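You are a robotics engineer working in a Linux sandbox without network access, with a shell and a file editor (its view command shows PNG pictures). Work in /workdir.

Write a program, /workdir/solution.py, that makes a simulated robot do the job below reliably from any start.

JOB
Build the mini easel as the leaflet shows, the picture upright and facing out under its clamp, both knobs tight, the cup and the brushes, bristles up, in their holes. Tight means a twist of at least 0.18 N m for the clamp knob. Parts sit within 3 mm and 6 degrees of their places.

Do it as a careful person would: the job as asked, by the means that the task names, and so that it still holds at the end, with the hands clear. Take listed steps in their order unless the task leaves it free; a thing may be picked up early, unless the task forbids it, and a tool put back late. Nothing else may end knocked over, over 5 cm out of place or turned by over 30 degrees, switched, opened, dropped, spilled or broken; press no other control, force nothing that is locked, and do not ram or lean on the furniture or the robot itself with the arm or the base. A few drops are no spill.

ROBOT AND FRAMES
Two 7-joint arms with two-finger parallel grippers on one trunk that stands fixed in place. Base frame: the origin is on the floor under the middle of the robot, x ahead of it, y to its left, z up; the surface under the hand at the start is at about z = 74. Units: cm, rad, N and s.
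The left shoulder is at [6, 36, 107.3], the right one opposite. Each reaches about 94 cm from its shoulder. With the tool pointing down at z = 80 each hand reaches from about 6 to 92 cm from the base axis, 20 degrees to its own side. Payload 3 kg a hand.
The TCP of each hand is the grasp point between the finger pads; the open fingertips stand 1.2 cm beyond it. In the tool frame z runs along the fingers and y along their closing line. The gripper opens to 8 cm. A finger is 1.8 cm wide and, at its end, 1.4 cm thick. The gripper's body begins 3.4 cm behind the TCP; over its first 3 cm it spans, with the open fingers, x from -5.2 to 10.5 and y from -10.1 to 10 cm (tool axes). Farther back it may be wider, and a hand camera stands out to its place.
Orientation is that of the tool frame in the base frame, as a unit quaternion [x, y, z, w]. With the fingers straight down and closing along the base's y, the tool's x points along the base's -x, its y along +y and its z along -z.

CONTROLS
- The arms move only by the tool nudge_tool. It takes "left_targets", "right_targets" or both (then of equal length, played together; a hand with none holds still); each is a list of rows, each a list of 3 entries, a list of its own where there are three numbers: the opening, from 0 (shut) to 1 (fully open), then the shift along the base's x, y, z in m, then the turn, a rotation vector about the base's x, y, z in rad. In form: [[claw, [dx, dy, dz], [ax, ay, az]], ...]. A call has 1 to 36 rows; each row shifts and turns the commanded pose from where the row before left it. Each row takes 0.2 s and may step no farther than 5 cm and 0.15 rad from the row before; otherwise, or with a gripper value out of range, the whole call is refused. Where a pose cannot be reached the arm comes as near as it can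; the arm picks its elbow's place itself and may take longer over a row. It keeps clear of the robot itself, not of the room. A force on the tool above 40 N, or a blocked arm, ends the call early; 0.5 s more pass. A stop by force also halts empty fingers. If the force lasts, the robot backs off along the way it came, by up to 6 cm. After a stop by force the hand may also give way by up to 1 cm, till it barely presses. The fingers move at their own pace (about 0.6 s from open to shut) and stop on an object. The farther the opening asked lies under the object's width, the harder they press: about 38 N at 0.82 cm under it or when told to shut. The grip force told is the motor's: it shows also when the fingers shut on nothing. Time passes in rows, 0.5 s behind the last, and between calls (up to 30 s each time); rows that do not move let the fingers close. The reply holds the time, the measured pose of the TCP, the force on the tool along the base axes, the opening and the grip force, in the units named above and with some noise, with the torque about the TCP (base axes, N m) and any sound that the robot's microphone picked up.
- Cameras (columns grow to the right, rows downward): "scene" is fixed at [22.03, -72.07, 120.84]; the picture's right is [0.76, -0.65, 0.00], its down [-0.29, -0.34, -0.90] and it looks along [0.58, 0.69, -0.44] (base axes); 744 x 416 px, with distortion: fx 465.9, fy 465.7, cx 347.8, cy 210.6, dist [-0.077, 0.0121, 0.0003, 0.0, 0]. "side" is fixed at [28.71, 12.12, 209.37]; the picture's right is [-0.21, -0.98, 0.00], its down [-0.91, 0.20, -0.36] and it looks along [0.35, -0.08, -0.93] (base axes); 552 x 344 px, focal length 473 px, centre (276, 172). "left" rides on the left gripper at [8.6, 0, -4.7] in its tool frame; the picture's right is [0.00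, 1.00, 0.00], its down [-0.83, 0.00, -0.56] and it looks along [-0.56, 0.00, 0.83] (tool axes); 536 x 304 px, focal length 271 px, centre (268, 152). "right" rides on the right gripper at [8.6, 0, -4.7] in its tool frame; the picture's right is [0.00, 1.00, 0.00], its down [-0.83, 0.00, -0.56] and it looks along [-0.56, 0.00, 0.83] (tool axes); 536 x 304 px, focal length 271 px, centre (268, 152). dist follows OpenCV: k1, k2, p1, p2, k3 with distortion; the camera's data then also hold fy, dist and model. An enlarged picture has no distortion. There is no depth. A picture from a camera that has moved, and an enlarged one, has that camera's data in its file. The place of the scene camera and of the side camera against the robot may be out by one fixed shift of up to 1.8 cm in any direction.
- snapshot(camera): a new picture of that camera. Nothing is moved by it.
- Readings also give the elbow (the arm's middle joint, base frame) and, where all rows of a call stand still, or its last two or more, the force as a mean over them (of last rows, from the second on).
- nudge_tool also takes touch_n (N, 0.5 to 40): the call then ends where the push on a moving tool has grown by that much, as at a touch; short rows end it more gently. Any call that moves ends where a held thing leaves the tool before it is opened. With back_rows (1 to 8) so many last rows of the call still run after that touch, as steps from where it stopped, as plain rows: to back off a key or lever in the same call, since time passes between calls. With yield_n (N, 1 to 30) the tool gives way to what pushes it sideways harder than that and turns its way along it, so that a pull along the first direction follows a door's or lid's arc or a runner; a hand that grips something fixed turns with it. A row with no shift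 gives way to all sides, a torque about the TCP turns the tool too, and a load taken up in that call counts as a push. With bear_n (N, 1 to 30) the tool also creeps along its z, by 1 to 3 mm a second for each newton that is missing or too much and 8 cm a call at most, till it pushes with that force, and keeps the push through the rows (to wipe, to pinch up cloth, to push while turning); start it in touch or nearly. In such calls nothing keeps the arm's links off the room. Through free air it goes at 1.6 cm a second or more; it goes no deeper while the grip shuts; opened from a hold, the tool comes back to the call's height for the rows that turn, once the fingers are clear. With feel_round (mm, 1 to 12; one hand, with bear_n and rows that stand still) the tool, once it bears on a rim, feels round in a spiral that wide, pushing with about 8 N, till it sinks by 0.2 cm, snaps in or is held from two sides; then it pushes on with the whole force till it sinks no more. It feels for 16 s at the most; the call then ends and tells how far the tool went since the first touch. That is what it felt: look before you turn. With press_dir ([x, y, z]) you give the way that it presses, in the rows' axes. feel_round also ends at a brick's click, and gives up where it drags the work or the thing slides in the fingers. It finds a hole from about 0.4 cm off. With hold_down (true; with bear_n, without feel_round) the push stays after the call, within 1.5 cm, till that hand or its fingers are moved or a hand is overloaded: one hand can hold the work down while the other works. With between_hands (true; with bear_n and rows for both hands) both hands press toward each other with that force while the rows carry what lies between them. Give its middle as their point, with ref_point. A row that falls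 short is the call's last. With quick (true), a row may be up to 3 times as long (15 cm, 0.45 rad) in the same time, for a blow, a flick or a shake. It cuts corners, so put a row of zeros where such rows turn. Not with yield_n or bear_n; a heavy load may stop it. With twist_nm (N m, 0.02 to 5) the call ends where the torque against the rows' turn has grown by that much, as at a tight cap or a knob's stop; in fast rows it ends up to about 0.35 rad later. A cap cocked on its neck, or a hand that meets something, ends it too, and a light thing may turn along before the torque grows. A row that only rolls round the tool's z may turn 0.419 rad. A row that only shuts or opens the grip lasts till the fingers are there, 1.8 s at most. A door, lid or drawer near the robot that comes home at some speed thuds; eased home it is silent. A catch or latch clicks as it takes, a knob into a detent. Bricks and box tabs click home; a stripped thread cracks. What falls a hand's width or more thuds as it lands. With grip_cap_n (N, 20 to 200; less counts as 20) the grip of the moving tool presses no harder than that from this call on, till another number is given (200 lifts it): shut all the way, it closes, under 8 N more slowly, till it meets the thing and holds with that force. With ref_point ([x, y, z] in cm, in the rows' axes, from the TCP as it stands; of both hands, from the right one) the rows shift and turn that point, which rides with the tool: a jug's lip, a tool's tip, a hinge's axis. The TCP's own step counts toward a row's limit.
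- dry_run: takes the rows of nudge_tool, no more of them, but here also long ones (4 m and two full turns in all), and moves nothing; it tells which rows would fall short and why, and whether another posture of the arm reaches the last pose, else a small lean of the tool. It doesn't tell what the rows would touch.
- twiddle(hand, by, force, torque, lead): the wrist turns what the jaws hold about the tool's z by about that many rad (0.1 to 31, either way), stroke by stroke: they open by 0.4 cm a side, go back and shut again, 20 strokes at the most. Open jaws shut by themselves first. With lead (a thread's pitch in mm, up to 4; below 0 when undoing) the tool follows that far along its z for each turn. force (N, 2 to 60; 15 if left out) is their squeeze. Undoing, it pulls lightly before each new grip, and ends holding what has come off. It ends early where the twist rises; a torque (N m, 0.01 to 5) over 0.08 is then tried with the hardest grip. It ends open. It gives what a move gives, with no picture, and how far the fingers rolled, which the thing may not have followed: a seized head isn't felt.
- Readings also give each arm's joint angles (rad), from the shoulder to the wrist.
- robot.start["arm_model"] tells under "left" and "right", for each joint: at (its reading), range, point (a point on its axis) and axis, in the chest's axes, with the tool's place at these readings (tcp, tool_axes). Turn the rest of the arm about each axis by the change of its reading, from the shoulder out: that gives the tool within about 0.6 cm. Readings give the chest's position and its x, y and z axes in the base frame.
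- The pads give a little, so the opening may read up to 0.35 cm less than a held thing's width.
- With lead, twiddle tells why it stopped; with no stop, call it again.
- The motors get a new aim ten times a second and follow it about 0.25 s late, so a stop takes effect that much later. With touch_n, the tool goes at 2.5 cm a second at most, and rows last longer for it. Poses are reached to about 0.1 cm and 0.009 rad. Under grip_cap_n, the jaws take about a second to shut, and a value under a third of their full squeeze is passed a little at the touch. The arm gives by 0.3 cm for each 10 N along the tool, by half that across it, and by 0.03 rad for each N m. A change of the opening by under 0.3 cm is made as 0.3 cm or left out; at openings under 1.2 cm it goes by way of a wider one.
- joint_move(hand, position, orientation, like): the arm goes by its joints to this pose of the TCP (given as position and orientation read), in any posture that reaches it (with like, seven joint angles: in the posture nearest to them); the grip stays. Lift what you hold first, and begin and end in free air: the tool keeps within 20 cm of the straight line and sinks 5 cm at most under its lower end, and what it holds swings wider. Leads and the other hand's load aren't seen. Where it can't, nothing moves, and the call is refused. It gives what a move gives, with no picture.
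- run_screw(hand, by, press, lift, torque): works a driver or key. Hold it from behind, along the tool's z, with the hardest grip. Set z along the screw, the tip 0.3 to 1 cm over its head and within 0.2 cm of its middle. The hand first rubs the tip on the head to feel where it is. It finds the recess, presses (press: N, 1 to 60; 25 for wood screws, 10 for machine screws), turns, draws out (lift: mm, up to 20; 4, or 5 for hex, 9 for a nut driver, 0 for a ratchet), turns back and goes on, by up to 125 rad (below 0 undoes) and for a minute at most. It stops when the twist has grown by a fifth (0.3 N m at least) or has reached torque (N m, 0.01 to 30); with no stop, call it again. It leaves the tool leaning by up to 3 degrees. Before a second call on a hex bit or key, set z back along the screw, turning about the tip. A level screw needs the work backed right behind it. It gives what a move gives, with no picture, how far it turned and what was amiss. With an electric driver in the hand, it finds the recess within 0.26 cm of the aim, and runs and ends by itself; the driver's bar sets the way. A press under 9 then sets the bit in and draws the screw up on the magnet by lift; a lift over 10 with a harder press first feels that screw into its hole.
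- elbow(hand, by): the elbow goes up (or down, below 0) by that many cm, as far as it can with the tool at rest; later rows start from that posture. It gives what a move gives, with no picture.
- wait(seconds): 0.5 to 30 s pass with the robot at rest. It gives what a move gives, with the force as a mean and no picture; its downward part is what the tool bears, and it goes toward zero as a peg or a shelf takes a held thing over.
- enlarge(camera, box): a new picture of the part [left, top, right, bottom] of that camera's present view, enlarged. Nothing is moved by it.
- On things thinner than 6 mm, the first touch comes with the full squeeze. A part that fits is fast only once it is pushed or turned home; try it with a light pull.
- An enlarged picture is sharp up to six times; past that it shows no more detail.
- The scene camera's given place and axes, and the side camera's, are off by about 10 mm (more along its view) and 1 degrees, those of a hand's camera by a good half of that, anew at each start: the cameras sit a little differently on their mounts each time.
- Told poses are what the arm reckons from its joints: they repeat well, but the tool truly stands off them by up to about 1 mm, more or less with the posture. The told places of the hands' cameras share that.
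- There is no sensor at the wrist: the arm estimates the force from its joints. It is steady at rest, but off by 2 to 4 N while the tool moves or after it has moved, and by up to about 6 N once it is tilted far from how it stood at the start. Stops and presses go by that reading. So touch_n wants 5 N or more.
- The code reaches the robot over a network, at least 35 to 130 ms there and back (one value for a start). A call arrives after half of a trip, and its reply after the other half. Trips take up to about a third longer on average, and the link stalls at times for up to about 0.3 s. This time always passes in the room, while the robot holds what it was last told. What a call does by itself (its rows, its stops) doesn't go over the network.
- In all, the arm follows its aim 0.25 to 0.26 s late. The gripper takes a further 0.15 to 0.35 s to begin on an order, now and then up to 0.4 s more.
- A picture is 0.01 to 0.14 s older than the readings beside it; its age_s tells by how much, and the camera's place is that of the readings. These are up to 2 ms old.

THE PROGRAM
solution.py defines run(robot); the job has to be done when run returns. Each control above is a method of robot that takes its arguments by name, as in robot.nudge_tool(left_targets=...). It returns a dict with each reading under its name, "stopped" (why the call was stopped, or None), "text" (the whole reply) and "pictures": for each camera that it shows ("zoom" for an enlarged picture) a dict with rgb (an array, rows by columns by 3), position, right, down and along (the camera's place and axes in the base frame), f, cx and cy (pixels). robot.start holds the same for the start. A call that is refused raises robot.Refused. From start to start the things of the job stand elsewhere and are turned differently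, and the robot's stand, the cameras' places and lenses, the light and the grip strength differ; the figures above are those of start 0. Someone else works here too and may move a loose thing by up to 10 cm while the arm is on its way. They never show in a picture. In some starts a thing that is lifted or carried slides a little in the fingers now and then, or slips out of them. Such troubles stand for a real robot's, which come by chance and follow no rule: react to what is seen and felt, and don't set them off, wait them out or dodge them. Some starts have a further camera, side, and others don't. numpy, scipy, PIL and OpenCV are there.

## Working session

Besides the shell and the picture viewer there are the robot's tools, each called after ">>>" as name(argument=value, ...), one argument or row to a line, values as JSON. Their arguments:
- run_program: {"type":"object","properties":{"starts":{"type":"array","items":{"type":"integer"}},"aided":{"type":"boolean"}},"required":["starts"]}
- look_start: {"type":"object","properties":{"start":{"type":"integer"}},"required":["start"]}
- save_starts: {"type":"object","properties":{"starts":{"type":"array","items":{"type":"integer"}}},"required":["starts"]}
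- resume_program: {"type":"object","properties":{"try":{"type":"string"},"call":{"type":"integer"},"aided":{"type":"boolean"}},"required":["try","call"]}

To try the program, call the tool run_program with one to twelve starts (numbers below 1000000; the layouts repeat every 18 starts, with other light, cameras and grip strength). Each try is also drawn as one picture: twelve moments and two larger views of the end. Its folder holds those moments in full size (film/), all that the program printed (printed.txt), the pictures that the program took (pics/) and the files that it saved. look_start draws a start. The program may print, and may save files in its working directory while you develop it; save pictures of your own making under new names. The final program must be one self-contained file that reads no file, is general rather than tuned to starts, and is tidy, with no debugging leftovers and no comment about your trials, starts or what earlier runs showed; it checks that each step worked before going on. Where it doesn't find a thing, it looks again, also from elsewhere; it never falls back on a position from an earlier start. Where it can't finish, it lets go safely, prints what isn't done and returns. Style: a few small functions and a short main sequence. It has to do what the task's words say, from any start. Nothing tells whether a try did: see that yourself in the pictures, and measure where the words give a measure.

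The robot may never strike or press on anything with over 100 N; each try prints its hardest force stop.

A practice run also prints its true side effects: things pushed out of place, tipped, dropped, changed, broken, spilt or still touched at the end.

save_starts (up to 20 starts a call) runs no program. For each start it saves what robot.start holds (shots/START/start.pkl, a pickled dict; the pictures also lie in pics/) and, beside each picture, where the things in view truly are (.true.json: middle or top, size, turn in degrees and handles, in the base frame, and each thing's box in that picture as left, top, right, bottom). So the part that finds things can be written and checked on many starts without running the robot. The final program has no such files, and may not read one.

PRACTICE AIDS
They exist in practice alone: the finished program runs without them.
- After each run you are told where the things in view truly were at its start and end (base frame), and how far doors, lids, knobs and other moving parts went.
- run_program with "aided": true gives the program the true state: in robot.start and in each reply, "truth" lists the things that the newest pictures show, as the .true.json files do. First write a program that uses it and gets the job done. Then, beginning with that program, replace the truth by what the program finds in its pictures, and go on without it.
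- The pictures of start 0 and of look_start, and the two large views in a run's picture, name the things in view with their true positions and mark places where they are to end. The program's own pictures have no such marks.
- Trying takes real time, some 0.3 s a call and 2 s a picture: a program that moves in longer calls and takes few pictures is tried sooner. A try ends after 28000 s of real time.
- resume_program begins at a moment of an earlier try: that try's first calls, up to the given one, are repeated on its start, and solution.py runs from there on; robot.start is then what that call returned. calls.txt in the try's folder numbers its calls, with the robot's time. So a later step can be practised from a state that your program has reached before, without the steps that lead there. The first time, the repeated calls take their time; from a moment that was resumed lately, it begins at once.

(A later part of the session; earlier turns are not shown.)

```bash
cd /workdir; cat src/3_*.py src/4_*.py
```

```text
# ---------------------------------------------------------------- the arms

UPPER_ARM, FOREARM, WRIST_BACK, WRIST_OUT = 32.66, 39.28, 20.7, 8.8
BERTH = 3.0                                         # room that a travelling arm likes to have


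def finger_boxes(opening):
    return [(both(0.95), sorted(side * (opening / 2 + np.array(y))), z)
            for side in (1, -1) for y, z in (((0, 1.5), (-1, 1.2)), ((0, 2.6), (-3.4, -1)))]


def link_distance(points, a, b):
    """Least distance of the points from each of the lines a to b."""
    offset, line = points - a[:, None].astype("f4"), (b - a).astype("f4")[:, None]
    share = np.clip((offset * line).sum(2) / (line ** 2).sum(2), 0, 1)
    return norm(offset - share[..., None] * line, axis=2).min(1)


class Arm:
    """One arm: its readings, its commanded pose, its camera, and where it can go."""

    def __init__(self, robot, name, bench):
        self.robot, self.name, self.bench, self.side = robot, name, bench, 1 if name == "left" else -1
        start, picture = robot.start, robot.start["pictures"][name]
        model = start["arm_model"][name]
        self.shoulder = np.add(model["point"][0], start["chest position"])
        self.mid_twist = self.side * np.mean(model["range"][6])
        tool = frame(np.add(model["tcp"], start["chest position"]),
                     Rotation.from_matrix(np.transpose(model["tool_axes"])).as_rotvec())
        self.told_mount = inv(tool) @ camera_pose(picture)
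        self.mount = self.told_mount.copy()
        self.lens = picture["f"], np.array([picture["cx"], picture["cy"]]), np.array(picture["rgb"].shape[1::-1])
        self.read(start)
        self.aim, self.claw, self.hand = self.pose, 1.0, Part("hand")
        self.hand.put(self.pose, self)

    def read(self, reply):
        self.pose = frame(reply[self.name + "_position"],
                          Rotation.from_quat(reply[self.name + "_orientation"]).as_rotvec())
        self.force = np.array(reply[self.name + "_ft_force"])
        self.width = reply[self.name + "_gripper_width"]
        return reply

    @property
    def load(self):
        return next((part for part in self.bench.parts if part.holder is self), None)

    @property
    def partner(self):
        return self.bench.arms[self.name == "left"]

    @property
    def empty(self):
        return self.width < 0.3

    def bearing(self, point):
        return np.arctan2(*(point - self.shoulder)[1::-1])

    def skeleton(self, tools):
        """Elbow and wrist at these tool poses, and the ease of each: over 0 is in reach, 1 is comfortable."""
        along = tools[:, :3, 2]
        hub = tools[:, :3, 3] - WRIST_BACK * along
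        ahead = (hub - self.shoulder) * (1, 1, 0)
        out = ahead = unit(ahead - dot(ahead, along) * along)
        for _ in range(2):
            wrist = hub - WRIST_OUT * out
            span, ray = norm(wrist - self.shoulder, axis=1), unit(wrist - self.shoulder)
            up = unit((0, 0, 1) - ray[:, 2:] * ray)
            dip = np.arccos(np.clip((FOREARM ** 2 + span ** 2 - UPPER_ARM ** 2) / (2 * FOREARM * span), -1, 1))[:, None]
            elbow = wrist - FOREARM * (np.cos(dip) * ray - np.sin(dip) * up)
            forearm = np.cos(dip + 0.21) * ray - np.sin(dip + 0.21) * up
            bend = dot(forearm, ahead)
            out = unit(forearm - dot(forearm, along) * along + np.maximum(0, 0.2 - bend) * ahead)
        twist = np.arctan2(-dot(out, tools[:, :3, 1]), -dot(out, tools[:, :3, 0]))[:, 0]
        ease = [(71 - span) / 4, (span - 17) / 12, (bend[:, 0] + 0.55) / 0.9, (2.6 - abs(wrap(twist - self.mid_twist))) / 0.5]
        return elbow, wrist, np.min(ease, axis=0)

    def room(self, tools, parts, opening, load=None):
        """The arm's least distance from these parts, the table and the wall at each tool pose."""
        tools = np.asarray(tools)
        points = np.vstack([part.skin for part in parts] + [NOWHERE[:3, 3]]).astype("f4")
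        elbow, wrist, ease = self.skeleton(tools)
        bulge = 7.5 * self.side * unit(np.cross(tools[:, :3, 2], tools[:, :3, 3] - wrist))
        room = [np.where(ease > 0, 99, -1), link_distance(points, wrist, elbow) - 7,
                link_distance(points, wrist + bulge, (wrist + bulge + elbow) / 2) - 5.5,
                link_distance(points, *(tools[:, :3, 3] - back * tools[:, :3, 2] for back in (15, 26))) - 4.7]
        near = (points > tools[:, :3, 3].min(0) - 28).all(1) & (points < tools[:, :3, 3].max(0) + 28).all(1)
        points = np.vstack([points[near], points[-1]])
        bodies = [(tools, HAND, 1), (tools, finger_boxes(opening), 15)]
        if load:
            bodies.append((tools @ load.offset, [load.shape.bounds], 1))
        for poses, boxes, low_scale in bodies:
            local = (points - poses[:, None, :3, 3].astype("f4")) @ poses[:, :3, :3].astype("f4")
            room += [box_distance(local, box) for box in boxes]
            corners = apply_each(poses, np.vstack([list(product(*box)) for box in boxes]))
            room += [(corners[..., 2].min(1) - self.bench.table) * low_scale, self.bench.wall - corners[..., 0].max(1)]
        return np.min(room, axis=0)

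    def split(self, pose):
        """A pose as place, tilt and yaw, the yaw within the range of the wrist."""
        tilt = unit(np.cross([0, 0, -1], pose[:3, 2])) * np.arccos(np.clip(-pose[2, 2], -1, 1))
        middle = self.bearing(pose[:3, 3]) + self.mid_twist
        return np.r_[pose[:3, 3], tilt, middle + wrap(heading(turned(*-tilt) @ pose @ DOWN) - middle)]

    def path(self, start, goals, step, gentle=True):
        """Poses along straight legs through the goals; gentle legs begin and end slowly."""
        poses = []
        for a, b in zip(map(self.split, [start, *goals]), map(self.split, goals)):
            count = max(norm((b - a)[:3]) / step, (norm((b - a)[3:6]) + abs(b - a)[6]) / 0.13, 0.1)
            shares = np.linspace(0, 1, int(np.ceil(count * (1.5 if gentle else 1))) + 1)[1:, None]
            shares = shares ** 2 * (3 - 2 * shares) if gentle else shares
            poses += [frame(p[:3], p[3:6]) @ turned(z=p[6]) @ DOWN for p in a + shares * (b - a)]
        return poses

    def route(self, goal):
        """Way points to a goal that keep the arm and its load clear of everything."""
        start, load, dice = self.aim, self.load, np.random.default_rng(0)
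        others = self.bench.others(load) + [self.partner.hand]
        routes = [[goal]]
        for height in max(start[2, 3], goal[2, 3]) + np.array([0, 5, 10, 16, 24]):
            routes.append([shift(z=height - end[2, 3]) @ end for end in (start, goal)] + [goal])
        for _ in range(40):
            routes.append([shift(*dice.uniform((-25, -12, 0), (3, 12, 25))) @ end for end in (start, goal)] + [goal])
        ends = self.room([start, goal], others, self.width, load)
        least, escape = 0.7 * np.clip(ends.min(), 0.2, 1.5), 2 * (ends[0] < 0.2)
        best, best_squeeze = None, np.inf
        for route in routes:
            room = self.room(self.path(start, route, 2.0, gentle=False), others, self.width, load)
            squeeze = (np.maximum(0, BERTH - room) ** 2).sum()
            if room[escape:].min(initial=least) >= least and squeeze < best_squeeze - 1:
                best, best_squeeze = route, squeeze
            if best_squeeze < 1 + 6 * np.maximum(0, BERTH - room[[0, -1]]).sum() ** 2:
                break
        if best is None:
            raise Trouble(f"no clear way for the {self.name} hand")
        return best

    def rows(self, poses):
        return {self.name + "_targets": [[self.claw, ((b - a)[:3, 3] / 100).tolist(), turn_of(b @ inv(a)).tolist()]
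                                         for a, b in zip([self.aim] + poses, poses)]}

    def play(self, poses, **options):
        """Sends the tool through these poses; gives the reason if the call was stopped."""
        for first in range(0, len(poses), 36):
            batch = poses[first:first + 36]
            stopped = self.read(self.robot.nudge_tool(**self.rows(batch), **options))["stopped"]
            off = gap(self.pose, batch[-1])
            self.aim = self.pose if stopped or off[0] > 0.2 or off[1] > 0.015 else batch[-1]
            if stopped or off[0] > 1 or off[1] > 0.05:
                return stopped or "out of reach"
        return None

    def go(self, *goals, step=1.5):
        if stopped := self.play(self.path(self.aim, goals, step)):
            raise Trouble(f"the {self.name} hand did not arrive: {stopped}")

    def travel(self, goal):
        """Goes round everything to a goal, elbow high: one that has drifted aside winds up the shoulder."""
        distance, angle = gap(self.aim, goal)
        if distance > 15 or angle > 0.3:
            self.robot.elbow(hand=self.name, by=20)
        self.go(*self.route(goal), step=3.0 if self.load else 4.0)
        self.rest()

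    def feel(self, goal, force=8):
        """Goes slowly toward a goal till it touches; tells whether it did."""
        return bool(self.play(self.path(self.aim, [goal], 0.25, gentle=False), touch_n=force))

    def bring(self, seat, force=8):
        """Shifts the load's origin to a seat's without turning; tells whether it touched on the way."""
        touched = self.feel(shift(*(seat - self.load.pose)[:3, 3]) @ self.aim, force)
        self.rest()
        return touched

    def grip(self, width, **options):
        self.claw = float(np.clip(width / 8, 0, 1))
        self.play([self.aim], **options)

    def rest(self, seconds=0.5):
        self.read(self.robot.wait(seconds=seconds))

    def park(self):
        self.travel(tool_at((38, 48 * self.side, self.bench.table + 38)))

    def look(self, points=None, margin=1.0):
        """A picture of the resting hand's camera, enlarged to show these points."""
        if points is None:
            return View(self, self.robot.snapshot(camera=self.name)["pictures"][self.name])
        focal, centre, size = self.lens
        seen = apply(inv(self.pose @ self.mount), points)
        pixels = np.clip(focal * seen[:, :2] / np.maximum(seen[:, 2:], 1) + centre, 0, size)
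        span = np.ptp(pixels, axis=0) + 2 * margin * focal / max(seen[:, 2].mean(), 1)
        half = size / 2 * np.clip((span / size).max(), 1 / 6, 1)
        middle = np.clip((pixels.min(0) + pixels.max(0)) / 2, half, size - half)
        box = np.r_[middle - half, middle + half].tolist()
        return View(self, self.robot.enlarge(camera=self.name, box=box)["pictures"]["zoom"])

    def sees(self, tool, points, blockers):
        """The share of the points that the camera would see from a tool pose."""
        camera, blockers = tool @ self.mount, [(finger_shape(self.width), tool), *blockers]
        return np.mean(framed(camera, self.lens, points) & ~hidden(points, camera, blockers))

    def vantage(self, point, distance, yaw, lean):
        """The tool pose from which the camera looks straight at a point."""
        tool = tool_at((0, 0, 0), yaw, lean)
        return shift(*(point - apply(tool @ self.mount, (0, 0, distance)))) @ tool


# ---------------------------------------------------------------- finding things

# Colours as log(red / green), log(blue / green) and log(green), less those of the table top.
PALETTE = [("table", 0, 0, 0), ("table", 0, 0, -0.45), ("red", 0.95, 0.1, -1.1), ("blue", -0.1, 0.65, -0.95),
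           ("wood", 0.4, -0.17, 0.2), ("wood", 0.53, -0.3, 0), ("wood", 0.57, -0.38, -0.45),
           ("dark", 0.42, -0.02, -0.35), ("dark", 0.54, -0.11, -0.6), ("dark", 0.42, -0.15, -1.25),
           ("black", 0.21, 0.15, -0.6), ("black", 0.22, 0.1, -1.2), ("white", 0.21, 0.12, 0.4), ("white", 0.2, 0.06, 0)]
# What each thing shows from above: patches as colour, middle, and half length and width (or a radius).
PATCHES = dict(
    base=[("wood", (0, 0, 2.2), (10, 8.75))],
    rack=[("black", (0, 0, 2.4), (10, 3.5)), ("wood", (-7.5, 0, 13), (0.8,)), ("wood", (-2, 0, 13), (0.8,))],
    stand=[("black", (0, -2.2, 1.2), (6, 1.3)), ("white", (0, 0, 11.2), (7.5, 0.8))],
    leaflet=[("white", (0, 2.5, 0.3), (21, 2.5)), ("white", (0, 6, 11), (20, 2)), ("table", (0, -1.2, 0), (21, 1.2)),
             ("table", (-22.5, 0, 0), (1.2, 2)), ("table", (22.5, 0, 0), (1.2, 2))],
    ledge=[("wood", (0, 0, 1.2), (8.5, 2.6))],
    clamp=[("dark", (0, 0, 1.2), (8.5, 2.55))],
    rail=[("wood", (0, 0, 1.2), (8.5, 1.2))],
    cup=[("red", (0, 0, 2.4), (2.0,))],
    spacer=[("dark", (0, 0, 1.2), (1.5, 1.5))],
    knob=[("black", (0, 0, 1.2), (1.4,))])
COLOURS = dict({kind: patches[0][0] for kind, patches in PATCHES.items()}, post="wood", canvas="white", brush="blue")
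FACES = frame(turn=pi / 2 * np.array([(0, 0, 0), (2, 0, 0), (1, 0, 0), (-1, 0, 0), (0, 1, 0), (0, -1, 0)]))
TURNS = dict(base=4, ledge=2, clamp=2, spacer=3)    # ways round that only the edges tell apart
CELL = 0.4
GRID = np.stack(np.meshgrid(np.arange(16, 120, CELL), np.arange(-72, 72, CELL), indexing="ij"), -1)


def tones(view):
    red, green, blue = np.log(cv2.GaussianBlur(view.rgb.astype("f4"), (0, 0), 0.8) + 4).transpose(2, 0, 1)
    return np.dstack([red - green, blue - green, green])


def table_tone(views):
    """The colour of the green top in one camera's pictures."""
    seen = np.vstack([tones(view)[::4, ::4].reshape(-1, 3) for view in views])
    greenness = -seen[:, 0] - seen[:, 1]
    return np.median(seen[greenness > np.percentile(greenness, 65)], axis=0)


def mean_under(layer, stencil):
    return cv2.filter2D(layer, -1, stencil / stencil.sum())


class Survey:
    """Several views of the table, sorted by colour and laid over each other at any height."""

    def __init__(self, bench, views):
        self.bench, self.views, self.labels, self.open = bench, views, [], []
        for view in views:
            tone = tones(view) - table_tone([v for v in views if v.arm is view.arm])
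            self.labels.append(np.argmin([norm((tone - entry[1:]) * (1, 1, 0.25), axis=2) for entry in PALETTE], 0))
            self.open.append(1 - covered(view, [(view.fingers, view.tool)]))
        self.green = self.layer("table", 0)[0]
        _, areas, sizes, _ = cv2.connectedComponentsWithStats((self.green > 0.5).astype("u1"))
        rim = cv2.convexHull(np.argwhere(areas == 1 + sizes[1:, 4].argmax())[:, ::-1].astype("i4"))
        self.top = cv2.erode(cv2.fillConvexPoly(np.zeros_like(self.green), rim, 1), np.ones((7, 7)))

    def blank(self, parts):
        """From now on, leaves out the pixels that these parts cover."""
        self.open = [mask * (1 - covered(view, outlines(parts))) for view, mask in zip(self.views, self.open)]

    def vote(self, images, points):
        """Given an image for each view, their mean at the places where these points show."""
        total, count = 0, 0.3
        for view, image, mask in zip(self.views, images, self.open):
            pixels = view.pixels(apply(inv(view.camera), points)).astype("f4")
            total += cv2.remap(image * mask, pixels, None, cv2.INTER_LINEAR)
            count += cv2.remap(mask, pixels, None, cv2.INTER_LINEAR)
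        return total / count

    def showing(self, colour):
        return [np.array([entry[0] == colour for entry in PALETTE], "f4")[label] for label in self.labels]

    def layer(self, colour, height):
        """For each cell at this height, the share of the views that show the colour, and anything but table."""
        points = np.dstack([GRID, np.full(GRID.shape[:2], self.bench.table + height)])
        return self.vote(self.showing(colour), points), self.vote([1 - bare for bare in self.showing("table")], points)

    def matches(self, kind):
        """The best poses for a thing's patches to show their colour, with bare table around it."""
        layers = [self.layer(colour, middle[2]) for colour, middle, _ in PATCHES[kind]]
        span = int(max(norm(middle[:2]) + norm(half) for _, middle, half in PATCHES[kind]) / CELL) + 5
        offsets = np.moveaxis(np.mgrid[-span:span + 1, -span:span + 1, :1], 0, -1)[:, :, 0] * CELL
        best, best_yaw = np.zeros((2, *GRID.shape[:2]), "f4")
        for yaw in np.linspace(-pi, pi, 4 * (span // 2), endpoint=False):
            local = [(abs(apply(turned(z=-yaw), offsets) - middle)[..., :2], half) for _, middle, half in PATCHES[kind]]
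            outside = [(at - half).max(2) if len(half) == 2 else norm(at, axis=2) - half for at, half in local]
            shown = [mean_under(layer[0] * self.top, cells < 0) for layer, cells in zip(layers, outside)]
            score = np.prod(np.maximum(shown, 0), axis=0) ** (1 / len(shown))
            score -= 0.8 * (kind != "leaflet") * mean_under(layers[0][1], abs(outside[0] - 1.2) < 0.6)
            best_yaw[score > best] = yaw
            best = np.maximum(best, score)
        peaks = np.argwhere((best > max(0.25, 0.75 * best.max())) & (best == cv2.dilate(best, np.ones((9, 9)))))
        found = [(best[i, j], frame((*GRID[i, j], self.bench.table), (0, 0, best_yaw[i, j]))) for i, j in peaks]
        return sorted(found, key=lambda entry: -entry[0])[:3]

    def refine(self, part, pose, reach, around):
        """Fits a part's edges in each of its three best views; gives the best pose and the mean match."""
        points = apply(pose, part.shape.skin[::4])
        views = sorted(self.views, key=lambda v: norm((v.camera - pose)[:3, 3]) - 60 * v.shows(points, around).mean())
        fits = [fit(part.shape, pose, [view], FLAT, reach, frame(points.mean(0)), around) for view in views[:3]]
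        return max(fits, key=lambda entry: entry[1].sum())[0], np.concatenate([match for _, match in fits]).mean()

    def locate(self, part, around):
        """Puts an upright part where its colours and edges are, if there is such a place."""
        turns = np.linspace(0, 2 * pi, TURNS.get(part.kind, 1), endpoint=False)
        fits = [(*self.refine(part, pose @ turned(z=turn), 3.0 if part.kind == "leaflet" else 1.0, around), score)
                for score, pose in self.matches(part.kind) for turn in turns]
        pose, match, score = max(fits, key=lambda entry: entry[1] + entry[2], default=(NOWHERE, 0, 0))
        part.put(pose if match > 0.4 else NOWHERE)

    def evidence(self, part):
        """Images that speak for a part where its colour shows, the more if unexplained, and against it on bare table."""
        alike = outlines(other for other in self.bench.others(part)
                         if COLOURS[other.kind] == COLOURS[part.kind] or other.kind == "leaflet")
        return [0.1 + shown * (0.9 - 0.5 * covered(view, alike)) - 2 * bare
                for view, shown, bare in zip(self.views, self.showing(COLOURS[part.kind]), self.showing("table"))]

    def support(self, images, points):
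        """How much the evidence speaks for these points; little under the table."""
        return self.vote(images, points) - 3 * np.maximum(0, self.bench.table - points[..., 2])

    def cloud(self, images, part, ruled_out):
        """Points, on the table or on known things, that mark the likeliest place for a lost part."""
        bench, dice, count, radius = self.bench, self.bench.dice, 30000, np.ptp(part.shape.bounds, axis=1).max() / 2
        skins = np.vstack([part.skin for part in bench.parts if part.offset is not NOWHERE])
        points = np.stack([np.c_[dice.choice(GRID[bench.bare > 0], count), bench.table + dice.uniform(0.3, 3, count)],
                           dice.choice(skins, count) + dice.normal(0, 1.5, (count, 3))])
        strength = (self.support(images, points) - np.maximum(0, norm(points - part.last[:3, 3], axis=2) - 40) / 50
                    - 3 * (norm(points[:, :, None] - ruled_out, axis=3).min(2) < 2 + radius))
        best = np.argsort(-strength, axis=None)[:400]
        points, weight = points.reshape(-1, 3)[best], np.exp(10 * strength.ravel()[best])
        together = norm(points[:, None] - points, axis=2) < 1 + radius
        weight *= together[np.argmax(together @ weight)]
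        return dice.choice(points, (count, 6), p=weight / weight.sum()).mean(1)

    def guesses(self, part, ruled_out):
        """Different poses of a lost part, on any face, at the place where the views speak most for it."""
        dice, images = self.bench.dice, self.evidence(part)
        core = dice.permutation(part.shape.core - part.shape.middle)[:48]
        count = len(cloud := self.cloud(images, part, ruled_out))
        poses = (frame(cloud, dice.normal(0, 0.3, (count, 3)) * dice.integers(2, size=(count, 1)))
                 @ frame(turn=dice.uniform(-pi, pi, (count, 1)) * (0, 0, 1)) @ dice.choice(FACES, count)
                 @ frame(dice.choice(core, count) * dice.random((count, 1)) ** 3))
        poses = poses[np.argsort(-self.support(images, apply_each(poses, core)).clip(0).mean(1))[:300]]
        scores = np.full(300, -9.0)
        for step in np.r_[0, np.geomspace(1.2, 0.2, 80)]:
            at, turn = dice.normal(0, step, (2, 300, 3)) * (dice.random((2, 300, 3)) < 0.35)
            others = poses @ frame(at, 0.1 * turn)
            new = self.support(images, apply_each(others, core)).mean(1)
            poses[new > scores], scores = others[new > scores], np.maximum(new, scores)
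        return distinct(part, poses[np.argsort(-scores)] @ frame(-part.shape.middle))


def distinct(part, poses):
    """Those of the poses near the first that look different from all before them."""
    found, points = [], part.shape.skin[::5]
    for pose in poses:
        alike = apply_each(pose @ twins(part), points)
        near = norm(apply(pose, part.shape.middle) - apply(poses[0], part.shape.middle)) < 5
        if near and all(norm(alike - apply(other, points), axis=2).max(1).min() > 0.9 for other in found):
            found.append(pose)
    return found[:30]


def covered(view, things):
    mask = np.zeros(view.rgb.shape[:2], "f4")
    for shape, pose in things:
        for corners in shape.corners:
            seen = apply(inv(view.camera) @ pose, corners)
            if seen[:, 2].min() > 1:
                rim = cv2.convexHull(view.pixels(seen).round().astype("i4"))
                cv2.polylines(cv2.fillConvexPoly(mask, rim, 1), [rim], True, 1, 4)
    return mask


def blooms(views, canvas):
    """How much strong colour the upper part of the canvas's front shows: a posy does, its stems or a back don't."""
    points = apply(canvas, list(product(np.linspace(-6, 6, 25), [-0.85], np.linspace(6, 9.5, 8))))
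    shares = [0]
    for view in views:
        if view.shows(points, [(SHAPES["canvas"], canvas)]).mean() > 0.9:
            tone = view.sample(tones(view), view.pixels(apply(inv(view.camera), points))[None])[0, :, :2]
            shares.append(np.mean(norm(tone - np.median(tone, axis=0), axis=1) > 0.3))
    return max(shares)


def hollow(views, cup):
    """How much the views speak for the cup's mouth being at this end: it is dark within a bright rim."""
    rings = apply(cup, [np.c_[polygon(24, radius), np.full(24, 4.8)] for radius in (1.3, 1.8, 1.9, 2.0)])
    reds = [view.sample(view.image, view.pixels(apply(inv(view.camera), rings)))[..., 0]
            for view in views if view.shows(rings[0], [(SHAPES["cup"], cup)]).all()]
    return sum(np.median(red[1:].max(0) / red[0]) - 1.1 for red in reds)


def right_way_round(part, pose, views):
    """Of the poses with the same outline, the one that the part's looks speak for."""
    looks = dict(canvas=blooms, cup=hollow).get(part.kind, lambda *_: 0)
    flips = frame(part.shape.middle, pi * np.eye(4, 3, -1)) @ frame(-part.shape.middle)
    return max(pose @ flips, key=lambda flipped: looks(views, flipped))


# ---------------------------------------------------------------- the bench

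# The leaflet's order, with each part's seat on the base.
SEATS = [("base", np.eye(4)), *(("post", RISER @ shift(x)) for x in POST_X[::-1]),
         *(("spacer", RISER @ shift(x, 0, 3.6)) for x in POST_X), ("ledge", RISER @ shift(0, -LEDGE_HOLES, 5.8)),
         ("canvas", RISER @ shift(0, -1.75, 7.0)), ("clamp", RISER @ shift(0, -CLAMP_HOLES, 17.5)),
         ("rail", RISER @ shift(0, 0, POST_WOOD)), *(("knob", RISER @ shift(x, 0, 21.9)) for x in POST_X),
         ("cup", CUP_HOLE @ shift(z=-1.95)), *(("brush", hole @ shift(z=-1.95)) for hole in BRUSH_HOLES)]
LOOKOUTS = (36, 40, -0.4), (56, 44, -0.2), (74, 36, -0.15), (69, 9, -0.15), (52, 4, -0.3), (36, 12, -0.4)


class Bench:
    """The table, the things on it and the two arms."""

    def __init__(self, robot):
        self.table, self.wall, self.bare = 74.0, 92.0, None
        self.dice = np.random.default_rng(0)
        self.job = [Part(kind, seat=seat) for kind, seat in SEATS]
        self.fixtures = rack, stand, _ = [Part(kind) for kind in ("rack", "stand", "leaflet")]
        self.parts, self.base = self.job + self.fixtures, self.job[0]
        for part, x in zip(self.all("post") + self.all("brush"), (-7.5, -2, 3, 7.5)):
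            part.put(rack.pose @ shift(x, 0, 0.4), rack)
        self.all("canvas")[0].put(stand.pose @ shift(z=0.6), stand)
        self.arms = [Arm(robot, name, self) for name in ("left", "right")]
        self.busy, self.begun = self.arms[0], False

    @property
    def missing(self):
        return [part for kind in COLOURS for part in self.all(kind) if part.offset is NOWHERE and kind != "leaflet"]

    def all(self, kind):
        return [part for part in self.parts if part.kind == kind]

    def others(self, *parts):
        return [part for part in self.parts if part not in parts]

    def use(self, arm):
        """Only one arm is over the table at a time, unless the other holds something out to it."""
        if self.busy is not arm and not self.busy.load:
            self.busy.park()
        self.busy = arm

    def look_around(self, stray=0.0):
        views = []
        for arm in (self.busy, self.busy.partner):
            self.use(arm)
            for x, y, lean in LOOKOUTS + stray * self.dice.uniform(-1, 1, (len(LOOKOUTS), 3)) * (4, 6, 0.1):
                with suppress(Trouble):
                    arm.travel(tool_at((x, y * arm.side, self.table + 38), 0, lean))
                    views.append(arm.look())
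        return views

    def find_all(self, views):
        """Checks that each loose thing is where it was, and seeks those that are not and cannot have fallen."""
        survey = Survey(self, views)
        loose = [part for kind in COLOURS for part in self.all(kind) if part.holder is None]
        for part in loose:
            pose, match = survey.refine(part, part.pose, 1.0, outlines(self.others(part)))
            part.put(pose if match > 0.6 else NOWHERE)
        for part in loose:
            if part.offset is NOWHERE and not (self.begun and part in self.job[1:]):
                survey.blank(self.parts)
                survey.locate(part, outlines(self.others(part)))
        if not self.begun:
            survey.blank(self.parts)
            clutter = cv2.morphologyEx(1.0 * (survey.layer("table", 0)[1] > 0.6), cv2.MORPH_OPEN, np.ones((3, 3)))
            self.bare = cv2.distanceTransform((survey.top > clutter).astype("u1"), cv2.DIST_L2, 5) * CELL
            self.wall = GRID[survey.top > 0, 0].max()
```

```bash
cd /workdir; cat src/5_*.py src/6_*.py
```

```text
# ---------------------------------------------------------------- planning

Hold = namedtuple("Hold", "point width symmetry leans entry release")
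# point: the TCP's place in the part; symmetry: how many ways round it fits; leans: of the tool, to seat it;
# entry and release: the heights over its seat where it goes in and is let go.
HOLDS = dict(
    base=Hold(BLOCK @ shift(z=-1.5), 3.4, 1, (0,), 0, 0),
    post=Hold(shift(z=19.55), 1.6, 4, (0, 0.25), 3.6, 0),
    spacer=Hold(shift(z=1.45), 3.0, 4, (0,), 19.1, 14.7),
    ledge=Hold(shift(z=1.35), 5.2, 1, (0,), 16.9, 12.0),
    canvas=Hold(shift(z=10.0), 1.6, 1, (0,), 0.8, 0),
    clamp=Hold(shift(z=1.45), 5.1, 1, (0,), 4.8, 0),
    rail=Hold(shift(z=1.35), 2.4, 2, (0,), 2.0, 0),
    knob=Hold(shift(z=1.5), 2.66, 10, (0,), 0.8, 0.7),
    cup=Hold(shift(z=4.0), 4.0, 12, (0, 0.3), 1.95, 0),
    brush=Hold(shift(z=10.5), 1.0, 12, (0, 0.3), 1.95, 0))
LIFT = 6.0                                          # frees any part and clears the low ones
Plan = namedtuple("Plan", "merit arm grasp start goal")


def opening_for(part):
    return HOLDS[part.kind].width + 1.1


def fits_hand(kind, grasp):
    return min(box_distance(apply(inv(grasp), SHAPES[kind].skin), box) for box in HAND) > 0.15


@cache
def grasps(kind, aside=False):
    """Tool poses in a part's frame, each with its cost. There are more for only moving it on the table."""
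    hold = HOLDS[kind]
    leans = (0, 0.3, -0.3, 0.5, -0.5) if aside else hold.leans
    slides = (0, -4, 4) if aside and kind in ("base", "ledge", "clamp", "rail") else (0,)
    found = [(hold.point @ tool_at((slide, 0, 0.3 * (lean not in hold.leans)), flip, lean), 0.5 * abs(lean) + 0.06 * abs(slide))
             for flip, lean, slide in product((0, pi)[:1 + hold.symmetry % 2], leans, slides)]
    return {number: entry for number, entry in enumerate(found) if fits_hand(kind, entry[0])}


@cache
def grasps_all_round(kind):
    """The like for a part that has fallen over: the same two faces, but from any side."""
    shape, found = SHAPES[kind], []
    half = np.ptp(shape.bounds, axis=1) / 2
    slides = np.outer((0, 0.5, -0.5), half * (half == half.max()) * (1, 0, 1))[:1 + 2 * (half.max() > 5)]
    for flip, lean, slide, short in product((0, pi)[:1 + HOLDS[kind].symmetry % 2], np.arange(40) * pi / 20, slides, (0.8, 1.3)):
        tool = tool_at(shape.middle + slide, flip, lean)
        depth = ((half + np.sign(tool[:3, 2]) * slide) / (abs(tool[:3, 2]) + 1e-9)).min()
        found.append((tool @ shift(z=-max(short, depth - 1.8)), 0.03 * norm(slide) + 0.2 * (short - 0.8)))
    return {number: entry for number, entry in enumerate(found) if fits_hand(kind, entry[0])}


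def grasps_aside(part):
    return grasps_all_round(part.kind) if part.fallen else grasps(part.kind, True)


def twins(part):
    """The turns that leave a part looking the same."""
    turns = frame(turn=np.outer(np.linspace(0, 2 * pi, HOLDS[part.kind].symmetry, endpoint=False), (0, 0, 1)))
    return np.concatenate([turns, turns @ frame(2 * part.shape.middle, (pi, 0, 0))]) if part.kind in ("spacer", "rail") else turns


def grips(bench, part, pose, around, choice):
    """For each arm and grasp that can serve a pose: how well, and at which of the poses that look alike."""
    found, poses = {}, pose @ twins(part)
    for arm, (number, (grasp, cost)) in product(bench.arms, choice.items()):
        tools = poses @ grasp
        handy = (tools[:, 2, 2] < -0.55) & (abs(tools[:, 2, 1]) < 0.45)
        if not handy.any():
            continue
        tools = tools[handy]
        stages = np.concatenate([tools, tools @ shift(z=-4), tools @ shift(z=-9), shift(z=7) @ tools])
        merit = np.minimum(arm.skeleton(stages)[2], 1).reshape(4, -1).min(0)
        if merit.max() > 0.1:
            room = arm.room(stages, around, opening_for(part)).reshape(4, -1).min(0)
            merit = np.minimum(merit, np.interp(room, (0.2, 0.7, 2.5), (0, 0.6, 1))) - 0.2 * (1 + tools[:, 2, 2])
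            twist = np.array([abs(arm.split(tool)[6] - arm.bearing(pose[:3, 3])) for tool in tools])
            best = np.argmax(merit - 0.04 * twist - abs(tools[:, 2, 1]) * part.fallen)
            if merit[best] > 0.1:
                found[arm, number] = Plan(merit[best] * (1 - cost), arm, grasp, poses[handy][best], poses[handy][best])
    return found


def best_plan(starts, goals):
    """The best way to carry a part in one grip, or None."""
    pairs = [(starts[key], goals[key]) for key in starts if key in goals]
    plans = [a._replace(merit=2 / (1 / a.merit + 1 / b.merit), goal=b.goal) for a, b in pairs]
    return max(plans, key=lambda plan: plan.merit, default=None)


class Seating:
    """The ways to seat a part on a base at some site, among the things that are there at its turn."""

    def __init__(self, bench, part, site):
        turn, hold = bench.job.index(part), HOLDS[part.kind]
        self.bench, self.part, self.easel = bench, part, [Part(p.kind, site @ p.seat) for p in bench.job[:turn]]
        self.around = self.easel + bench.job[turn + 1:] + bench.fixtures
        self.choice = grasps(part.kind, part is bench.base)
        self.goals = grips(bench, part, site @ part.seat @ shift(z=hold.release), self.around, self.choice)
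        self.merit = max((goal.merit for goal in self.goals.values()), default=-20)

    def plan(self, pose):
        if self.easel and self.easel[0].distance(apply(pose, self.part.shape.skin)) < 1.5:
            return None
        return best_plan(grips(self.bench, self.part, pose, self.around, self.choice), self.goals)


def bare_under(bench, points):
    """The least distance of these points from the table's edge and from unknown things."""
    cells = np.clip(((points[:, :2] - GRID[0, 0]) / CELL).astype(int), 0, np.subtract(bench.bare.shape, 1))
    return bench.bare[cells[:, 0], cells[:, 1]].min()


def choose_site(bench):
    """A pose for the base, facing the robot, that both hands reach well and that needs few parts moved."""
    loose = [part for part in bench.job[1:] if part.holder is None]
    movable = [part for part in loose if grips(bench, part, part.pose, bench.others(*loose), grasps_aside(part))] + [bench.base]

    def cost(site):
        skin = apply(site, bench.base.shape.skin)
        if bare_under(bench, skin) < 1 or min(thing.distance(skin) for thing in bench.fixtures) < 4:
            return np.inf
        total = 0.02 * gap(site, bench.base.pose)[0]
        for part in bench.job:
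            seating = Seating(bench, part, site)
            plan = seating.plan(part.pose)
            total += 0.7 / plan.merit if plan else 3 - seating.merit if part in movable else 20
        return total

    return min((frame((x, y, bench.table), (0, 0, -pi / 2)) for x in range(46, 63, 4) for y in range(-8, 9, 4)), key=cost)


def leeway(bench, part, pose, around):
    """How far a part at some pose would be from the table's edge and from all other things."""
    skin = apply(pose, part.shape.skin[::2])
    return min(bare_under(bench, skin) + 0.5, *(thing.distance(skin) for thing in around))


def free_spots(bench, part, around):
    """Upright poses for a part on the bare table, the near and roomy ones first."""
    spots, near = [], (46, 0) if part.fallen else part.pose[:2, 3]
    for x, y, yaw in product(range(30, 80, 4), range(-52, 53, 4), np.arange(0, 2 * pi / HOLDS[part.kind].symmetry, pi / 4)):
        spot = frame((x, y, bench.table), (0, 0, yaw))
        if (clear := leeway(bench, part, spot, around)) > 2.5:
            spots.append((0.1 * norm(spot[:2, 3] - near) - min(clear, 10) + bench.dice.random(), spot))
    return [spot for _, spot in sorted(spots, key=lambda entry: entry[0])[:300]]


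def rests(bench, part, spots, around):
    """Low poses for a fallen part at some of these spots, the most upright first: askew, it drops onto the nearer face."""
    spots, poses = [spot @ turned(z=bench.dice.uniform(-pi, pi)) for spot in islice(spots, 16)], []
    for angle in (0, 0.4, pi / 2, pi / 2 + 0.4, pi):
        skin = apply(turned(y=angle), part.shape.skin)
        if np.ptp(skin[:, 2]) < 6.2:
            poses += [spot @ frame(-np.r_[skin.mean(0)[:2], skin[:, 2].min()], (0, angle, 0)) for spot in spots]
    return [pose for pose in poses if leeway(bench, part, pose, around) > 2]


def side_trip(bench, part, site):
    """A plan to set a part down at a free spot from where it can go straight to its seat, or None."""
    starts = grips(bench, part, part.pose, bench.others(part), grasps_aside(part))
    seating, choice = Seating(bench, part, site), {number: grasps_aside(part)[number] for _, number in starts}
    around = bench.others(part) + seating.easel
    spots = (spot for spot in (free_spots(bench, part, around) if starts else ())
             if (onward := seating.plan(spot)) and onward.merit > 0.9 * seating.merit)
    for spot in rests(bench, part, spots, around) if part.fallen else spots:
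        plan = best_plan(starts, grips(bench, part, spot, around, choice))
        if plan and plan.merit > (0.4 if part.fallen else 0.7) * best_plan(starts, starts).merit:
            return plan
    return None


def sharing(part, held, grasp, arm):
    """How well an arm's hand can see and grip a part that the other hand holds: over 0 will do, 1 is comfortable."""
    skin = apply(inv(grasp) @ held, SHAPES["hand"].skin)
    room = min(box_distance(skin, box) for box in HAND + finger_boxes(opening_for(part)))
    seen = room > 0.7 and arm.sees(grasp @ shift(z=-9), part.shape.skin[::3], [(SHAPES["hand"], held)])
    return min((room - 0.7) / 1.5, seen / 0.8)


def hand_over(bench, part):
    """Plans for one hand to pick up a fallen part and hold it out, and for the other to take it from there; or None."""
    count, dice, around, options = 4000, bench.dice, bench.others(part), []
    meetings = (frame(dice.uniform((36, -14, bench.table + 22), (58, 14, bench.table + 40), (count, 3)),
                      Rotation.random(count, dice).as_rotvec()) @ frame(-part.shape.middle))

    def ease(arm, grasp):
        tools = meetings @ grasp
        _, wrist, reach = arm.skeleton(tools)
        return np.min([reach, (arm.side * wrist[:, 1] - 6) / 10, (0.3 - tools[:, 2, 2]) / 0.8], axis=0)

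    takers = [(goal, twin, np.minimum(*(ease(goal.arm, twin @ goal.grasp @ shift(z=-back)) for back in (0, 9))))
              for goal in Seating(bench, part, bench.base.pose).goals.values() for twin in twins(part)]
    for start in grips(bench, part, part.pose, around, grasps_aside(part)).values():
        held = inv(part.pose) @ start.start @ start.grasp
        giving = ease(start.arm, held)
        for goal, twin, taking in takers:
            if goal.arm is not start.arm and (fit_in := sharing(part, held, twin @ goal.grasp, goal.arm)) > 0:
                for best in np.argsort(-(merits := np.minimum(giving, taking)))[:5]:
                    options.append((min(merits[best], 1) * fit_in * start.merit * goal.merit, meetings[best], held, start, goal, twin))
    for merit, meeting, held, start, goal, twin in sorted(options, key=lambda option: -option[0]):
        taker = meeting @ twin @ goal.grasp
        rooms = *start.arm.room([meeting @ held], around, 3), *goal.arm.room([taker, taker @ shift(z=-9)], around, 3)
        if merit > 0.03 and min(rooms) > BERTH:
            return start._replace(goal=meeting @ held @ inv(start.grasp)), goal._replace(start=meeting @ twin)
    return None


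def blocker(bench, part):
    """The loose neighbour that keeps the hand from a part, if there is one."""
    loose = [other for other in bench.job[1:] if other.holder is None and other is not part]
    ways = grips(bench, part, part.pose, bench.others(part, *loose), grasps(part.kind))
    plan = best_plan(ways, ways)
    rooms = {other: plan.arm.room([plan.start @ plan.grasp], [other], opening_for(part))[0] for other in loose if plan}
    return min((other for other in rooms if rooms[other] < 0.5), key=rooms.get, default=None)


def next_move(bench, part, site):
    """What to set aside, and how, so that a part can go to its seat: a neighbour in the way, or the part itself."""
    for mover in (blocker(bench, part), part):
        if mover and mover.holder is None and (plan := side_trip(bench, mover, site)):
            return mover, plan
    return None


# ---------------------------------------------------------------- measuring

WOBBLE = (0.02, 0.02, 0.03, 0.02, 0.02, 0.02)       # freedom of a post in its socket
RATTLE = (0.3, 0.3, 0.03, 0.015, 0.015, 0.05)       # and of a part in the rack or the stand
CREEP = (0.2, 0.2, 0.15, 0, 0, 0.012)               # and of the base between two looks
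LOOSE = (0.4, 0.4, 0.4, 0.05, 0.05, 0.05)           # and of a part that has fallen or is held out
SWAY = (0.2, 0.2, 0.04, 0.005, 0.004, 0.03)         # and of the rail on the loose posts
ASPECTS = (0, 0), (0, -0.45), (1.5, 0), (1.5, -0.45), (2.0, 0), (-0.7, -0.2), (0.7, 0), (-0.7, 0.25), (0.9, 0.3), (0, 0.3)


def measure(arm, part, views, play=FLAT, reach=0.6, pivot=None, need=0.5, rivals=()):
    """Fits a part to the views, from where it is thought to be and from the rival poses; more widely if need be."""
    around, fits = outlines(arm.bench.others(part) + [arm.partner.hand]), []
    for scope in (1, 2.5):
        fits += [fit(part.shape, pose, views, np.multiply(play, scope), reach * scope, pivot, around)
                 for pose in (part.pose, *rivals)]
        pose, match = max(fits, key=lambda entry: (entry[1] - 0.3).sum() + 2 * (entry is fits[0]))
        if match.mean() > 0.7:
            break
    if match.sum() < need * (len(match) + 10):
        raise Trouble(f"the {part.kind} is not where it was expected")
    part.put(pose, part.holder)


def vantages(arm, point, distance, aspects):
    """For these yaws and leans, the tool poses that look at a point and have room."""
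    tools = np.array([arm.vantage(point, distance, yaw, lean) for yaw, lean in aspects])
    return tools[(arm.room(tools, arm.bench.parts, arm.width) > 2) & (arm.skeleton(tools)[2] > 0.3)]


def tour(arm, point, distance):
    return vantages(arm, point, distance, [(arm.bearing(point) / 2 - arm.side * yaw, lean) for yaw, lean in ASPECTS])[:6]


def views_around(arm, points, distance):
    arm.bench.use(arm)
    views = []
    for tool in tour(arm, points.mean(0), distance):
        with suppress(Trouble):
            arm.travel(tool)
            views.append(arm.look(points, 2.5))
    return views


def calibrate(arm, parts):
    """Finds how the camera sits on its hand by looking from several sides at the handiest of these parts."""
    part = max(parts, key=lambda part: len(tour(arm, part.middle, 32)) + 1.5 * arm.bench.dice.random())
    views = views_around(arm, part.skin, 32)
    pose, mount, around = part.pose, arm.mount, outlines(arm.bench.others(part))
    for reach in (3.5, 1.2, 0.4):
        pose, match = fit(part.shape, pose, views, (1, 1, 0.1, 0, 0, 0.1), reach, None, around, calibrate=True)
    if match.mean() < 0.6 or len(views) < 2:
        arm.mount = mount
        raise Trouble(f"the views of the {part.kind} do not agree")
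    part.put(shift(z=arm.bench.table - pose[2, 3]) @ pose)


def plainest(bench, part, pose):
    """Of the poses that look like this one, the one that is most nearly upright and level."""
    pose = min(pose @ twins(part), key=tilt)
    if tilt(pose) < 0.1 and abs(pose[2, 3] - bench.table) < 0.35:
        return frame((*pose[:2, 3], bench.table), (0, 0, heading(pose)))
    if HOLDS[part.kind].symmetry > 4 and 0.3 < tilt(pose) < pi - 0.3:
        return pose @ turned(z=np.arctan2(pose[2, 1], pose[2, 0]))
    return pose


def look_alikes(part, pose):
    """Poses that fill nearly the same room: turned over or end for end, and slid lengthwise."""
    size, middle = np.ptp(part.shape.bounds, axis=1), part.shape.middle
    slides = np.outer((0, -1, 1, -2, 2), size == size.max()) if size.max() > 10 else [(0, 0, 0)]
    turns = [face @ turned(z=turn) for face in FACES for turn in (0, pi) if norm(abs(face[:3, :3]) @ size - size) < 2.5]
    return distinct(part, [pose @ frame(middle + slide) @ turn @ frame(-middle) for slide in slides for turn in turns])


def buried(bench, part, pose):
    """The share of a part that would lie inside other things. Upright, it may stand in or around another kind."""
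    core = apply(pose, part.shape.core)
    return np.any([other.shape.holds(apply(inv(other.pose), core)) & (other.kind == part.kind or tilt(pose) > 0.3)
                   for other in bench.others(part)], axis=0).mean()


def identify(bench, part, guesses, views):
    """Puts a lost part at the pose near these guesses whose edges show best, if they show well enough."""
    around, fits = outlines(bench.others(part)), []
    for _ in range(3):
        for guess in guesses:
            pose, match = fit(part.shape, guess, views, np.multiply(LOOSE, 3), 1.0, guess @ frame(part.shape.middle), around)
            fits.append((pose, match * (1 - 2 * buried(bench, part, pose))))
        pose, match = max(fits, key=lambda entry: (entry[1] - 0.3).sum())
        guesses = look_alikes(part, pose)
    if match.sum() > 0.52 * (len(match) + 0.1 * len(part.shape.edge) * len(views)):
        part.put(plainest(bench, part, right_way_round(part, pose, views)))


def inspect(bench, part, guesses):
    """Looks from close by at the place where a lost part may be."""
    middle = apply(guesses[0], part.shape.middle)
    arm = max(bench.arms, key=lambda arm: len(tour(arm, middle, 30)) + bench.dice.random())
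    identify(bench, part, guesses, views_around(arm, apply(guesses[0], part.shape.skin), 30))


def hunt(bench, part, views):
    """Seeks a lost part where it was, came from or belongs if its colour shows there, then in other likely places."""
    survey, ruled_out = Survey(bench, views), [NOWHERE[:3, 3]]
    for pose in (part.last, part.home[0], bench.base.pose @ part.seat):
        if part.offset is NOWHERE and survey.support(survey.evidence(part), apply(pose, part.shape.core)[None]).mean() > 0.25:
            inspect(bench, part, [pose])
    while part.offset is NOWHERE and len(ruled_out) < 4:
        guesses = survey.guesses(part, ruled_out)
        inspect(bench, part, guesses)
        ruled_out.append(apply(guesses[0], part.shape.middle))


def standing_posts(bench):
    return sorted((post for post in bench.all("post") if post.holder is bench.base), key=lambda post: post.offset[0, 3])


def on_posts(part):
    return part.kind not in ("base", "post", "cup", "brush")


def bearers(bench, part):
    """What a part goes on, the base or one or two posts, each with the points of it that matter."""
    if not on_posts(part):
        return {bench.base: apply(bench.base.pose, bench.base.shape.edge[::12])}
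    heights = (21.9, 22.2, POST_TIP) if part.kind == "knob" else (15, 17, 19, 21, 22, POST_TIP)
    return {post: apply(post.pose, [(0, 0, z) for z in heights])
            for post in standing_posts(bench) if abs(post.offset - part.seat)[0, 3] < 9}


def follow_rail(arm, reach):
    """Measures the rail and leans each post so that it goes through its hole."""
    rail = arm.bench.all("rail")[0]
    measure(arm, rail, [arm.look(rail.skin)], SWAY, reach)
    for post in standing_posts(arm.bench):
        x, y, z = min(apply(inv(post.pose) @ rail.pose, [(x, 0, 0) for x in POST_X]), key=norm)
        post.put(post.pose @ turned(-y / z, x / z) @ shift(z=z - POST_WOOD), post.holder)


def sight(arm, part, reach):
    """Measures what a part goes on: the base, and how the posts lean in their sockets."""
    base = arm.bench.base
    with suppress(Trouble if on_posts(part) else ()):
        measure(arm, base, [arm.look(base.skin)], CREEP, reach, need=0.4)
    if part.kind == "knob":
        follow_rail(arm, reach)
        reach = 0.1
    for post, points in bearers(arm.bench, part).items():
        if post is not base:
            measure(arm, post, [arm.look(points)], WOBBLE, reach, post.pose @ shift(z=1.0), 0.25)


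def seat_of(bench, part):
    """Where a part goes, on the base or along the posts as they stand."""
    if not on_posts(part):
        return bench.base.pose @ part.seat
    x, y, z = (inv(RISER) @ part.seat)[:3, 3]
    left, right = (apply(post.pose, [(0, 0, 0), (0, 0, POST_WOOD)]) for post in standing_posts(bench))
    foot, top = left + (right - left) * (x - POST_X[0]) / np.ptp(POST_X)
    up = unit(top - foot)
    back = unit(np.cross(up, right[1] - left[1]))
    return np.vstack([np.c_[np.cross(back, up), back, up, foot], (0, 0, 0, 1)]) @ shift(0, y, z)


def nearby(arm, tool, merit):
    """Of the poses with room around and above a tool pose, the one with the most merit."""
    tools = np.array([shift(*step) @ tool for step in product(range(-12, 13, 4), range(-12, 13, 4), (0, 4, 8))])
    roomy = arm.room(tools, arm.bench.others(arm.load), arm.width, arm.load) > 1.2
    return max([tool, *tools[roomy]], key=lambda near: merit(near) - 0.02 * gap(near, tool)[0])


def clutter_behind(arm, tool):
    """The share of the load that the camera would see against other things than the bare table."""
    camera, bench = tool @ arm.mount, arm.bench
    rays = apply(tool @ arm.load.offset, arm.load.shape.skin[::3]) - camera[:3, 3]
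    ground = camera[:3, 3] + rays * (bench.table - camera[2, 3]) / np.minimum(rays[:, 2:], -0.1)
    return hidden(ground, camera, outlines(bench.others(arm.load)), 0.8).mean()


def slid(part):
    """The poses to which a held part may have slid between the pads."""
    closing = part.holder.pose[:3, 1]
    down = unit(closing * closing[2] - (0, 0, 1))
    return [frame(drop * down) @ part.pose for drop in np.arange(0.6, 3.1, 0.6)]


def grasp_of(arm):
    """Measures how the load sits between the pads, where it may have slid; gives the tool's pose in its frame."""
    part = arm.load
    arm.travel(nearby(arm, arm.aim, lambda tool: -2 * clutter_behind(arm, tool)))
    views = [arm.look(points, 0.8) for points in (part.skin, part.skin[part.shape.skin[:, 2] < 2])]
    measure(arm, part, views, (0.2, 0.1, 0.15, 0.004, 0.015, 0.006), 0.4, arm.pose, 0.3, slid(part))
    return inv(part.offset)


def seated(arm, part):
    """Looks at a part from the front, and if need be from other sides; tells whether it is down in its seat."""
    bench, placed = arm.bench, part.pose
    middle, front = part.skin.mean(0), heading(bench.base.pose) + pi / 2
    for tool in vantages(arm, middle, 30, [(front + yaw, lean) for lean in (0.35, 0) for yaw in (0, 0.6, -0.6)])[:3]:
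        arm.travel(tool)
        with suppress(Trouble):
            measure(arm, part, [arm.look(part.skin)], (0.2, 0.1, 0.3, 0.02, 0.03, 0.02), 0.5)
            if abs(inv(placed) @ part.pose)[2, 3] < 0.35:
                return True
        part.put(placed, part.holder)
    return False
```

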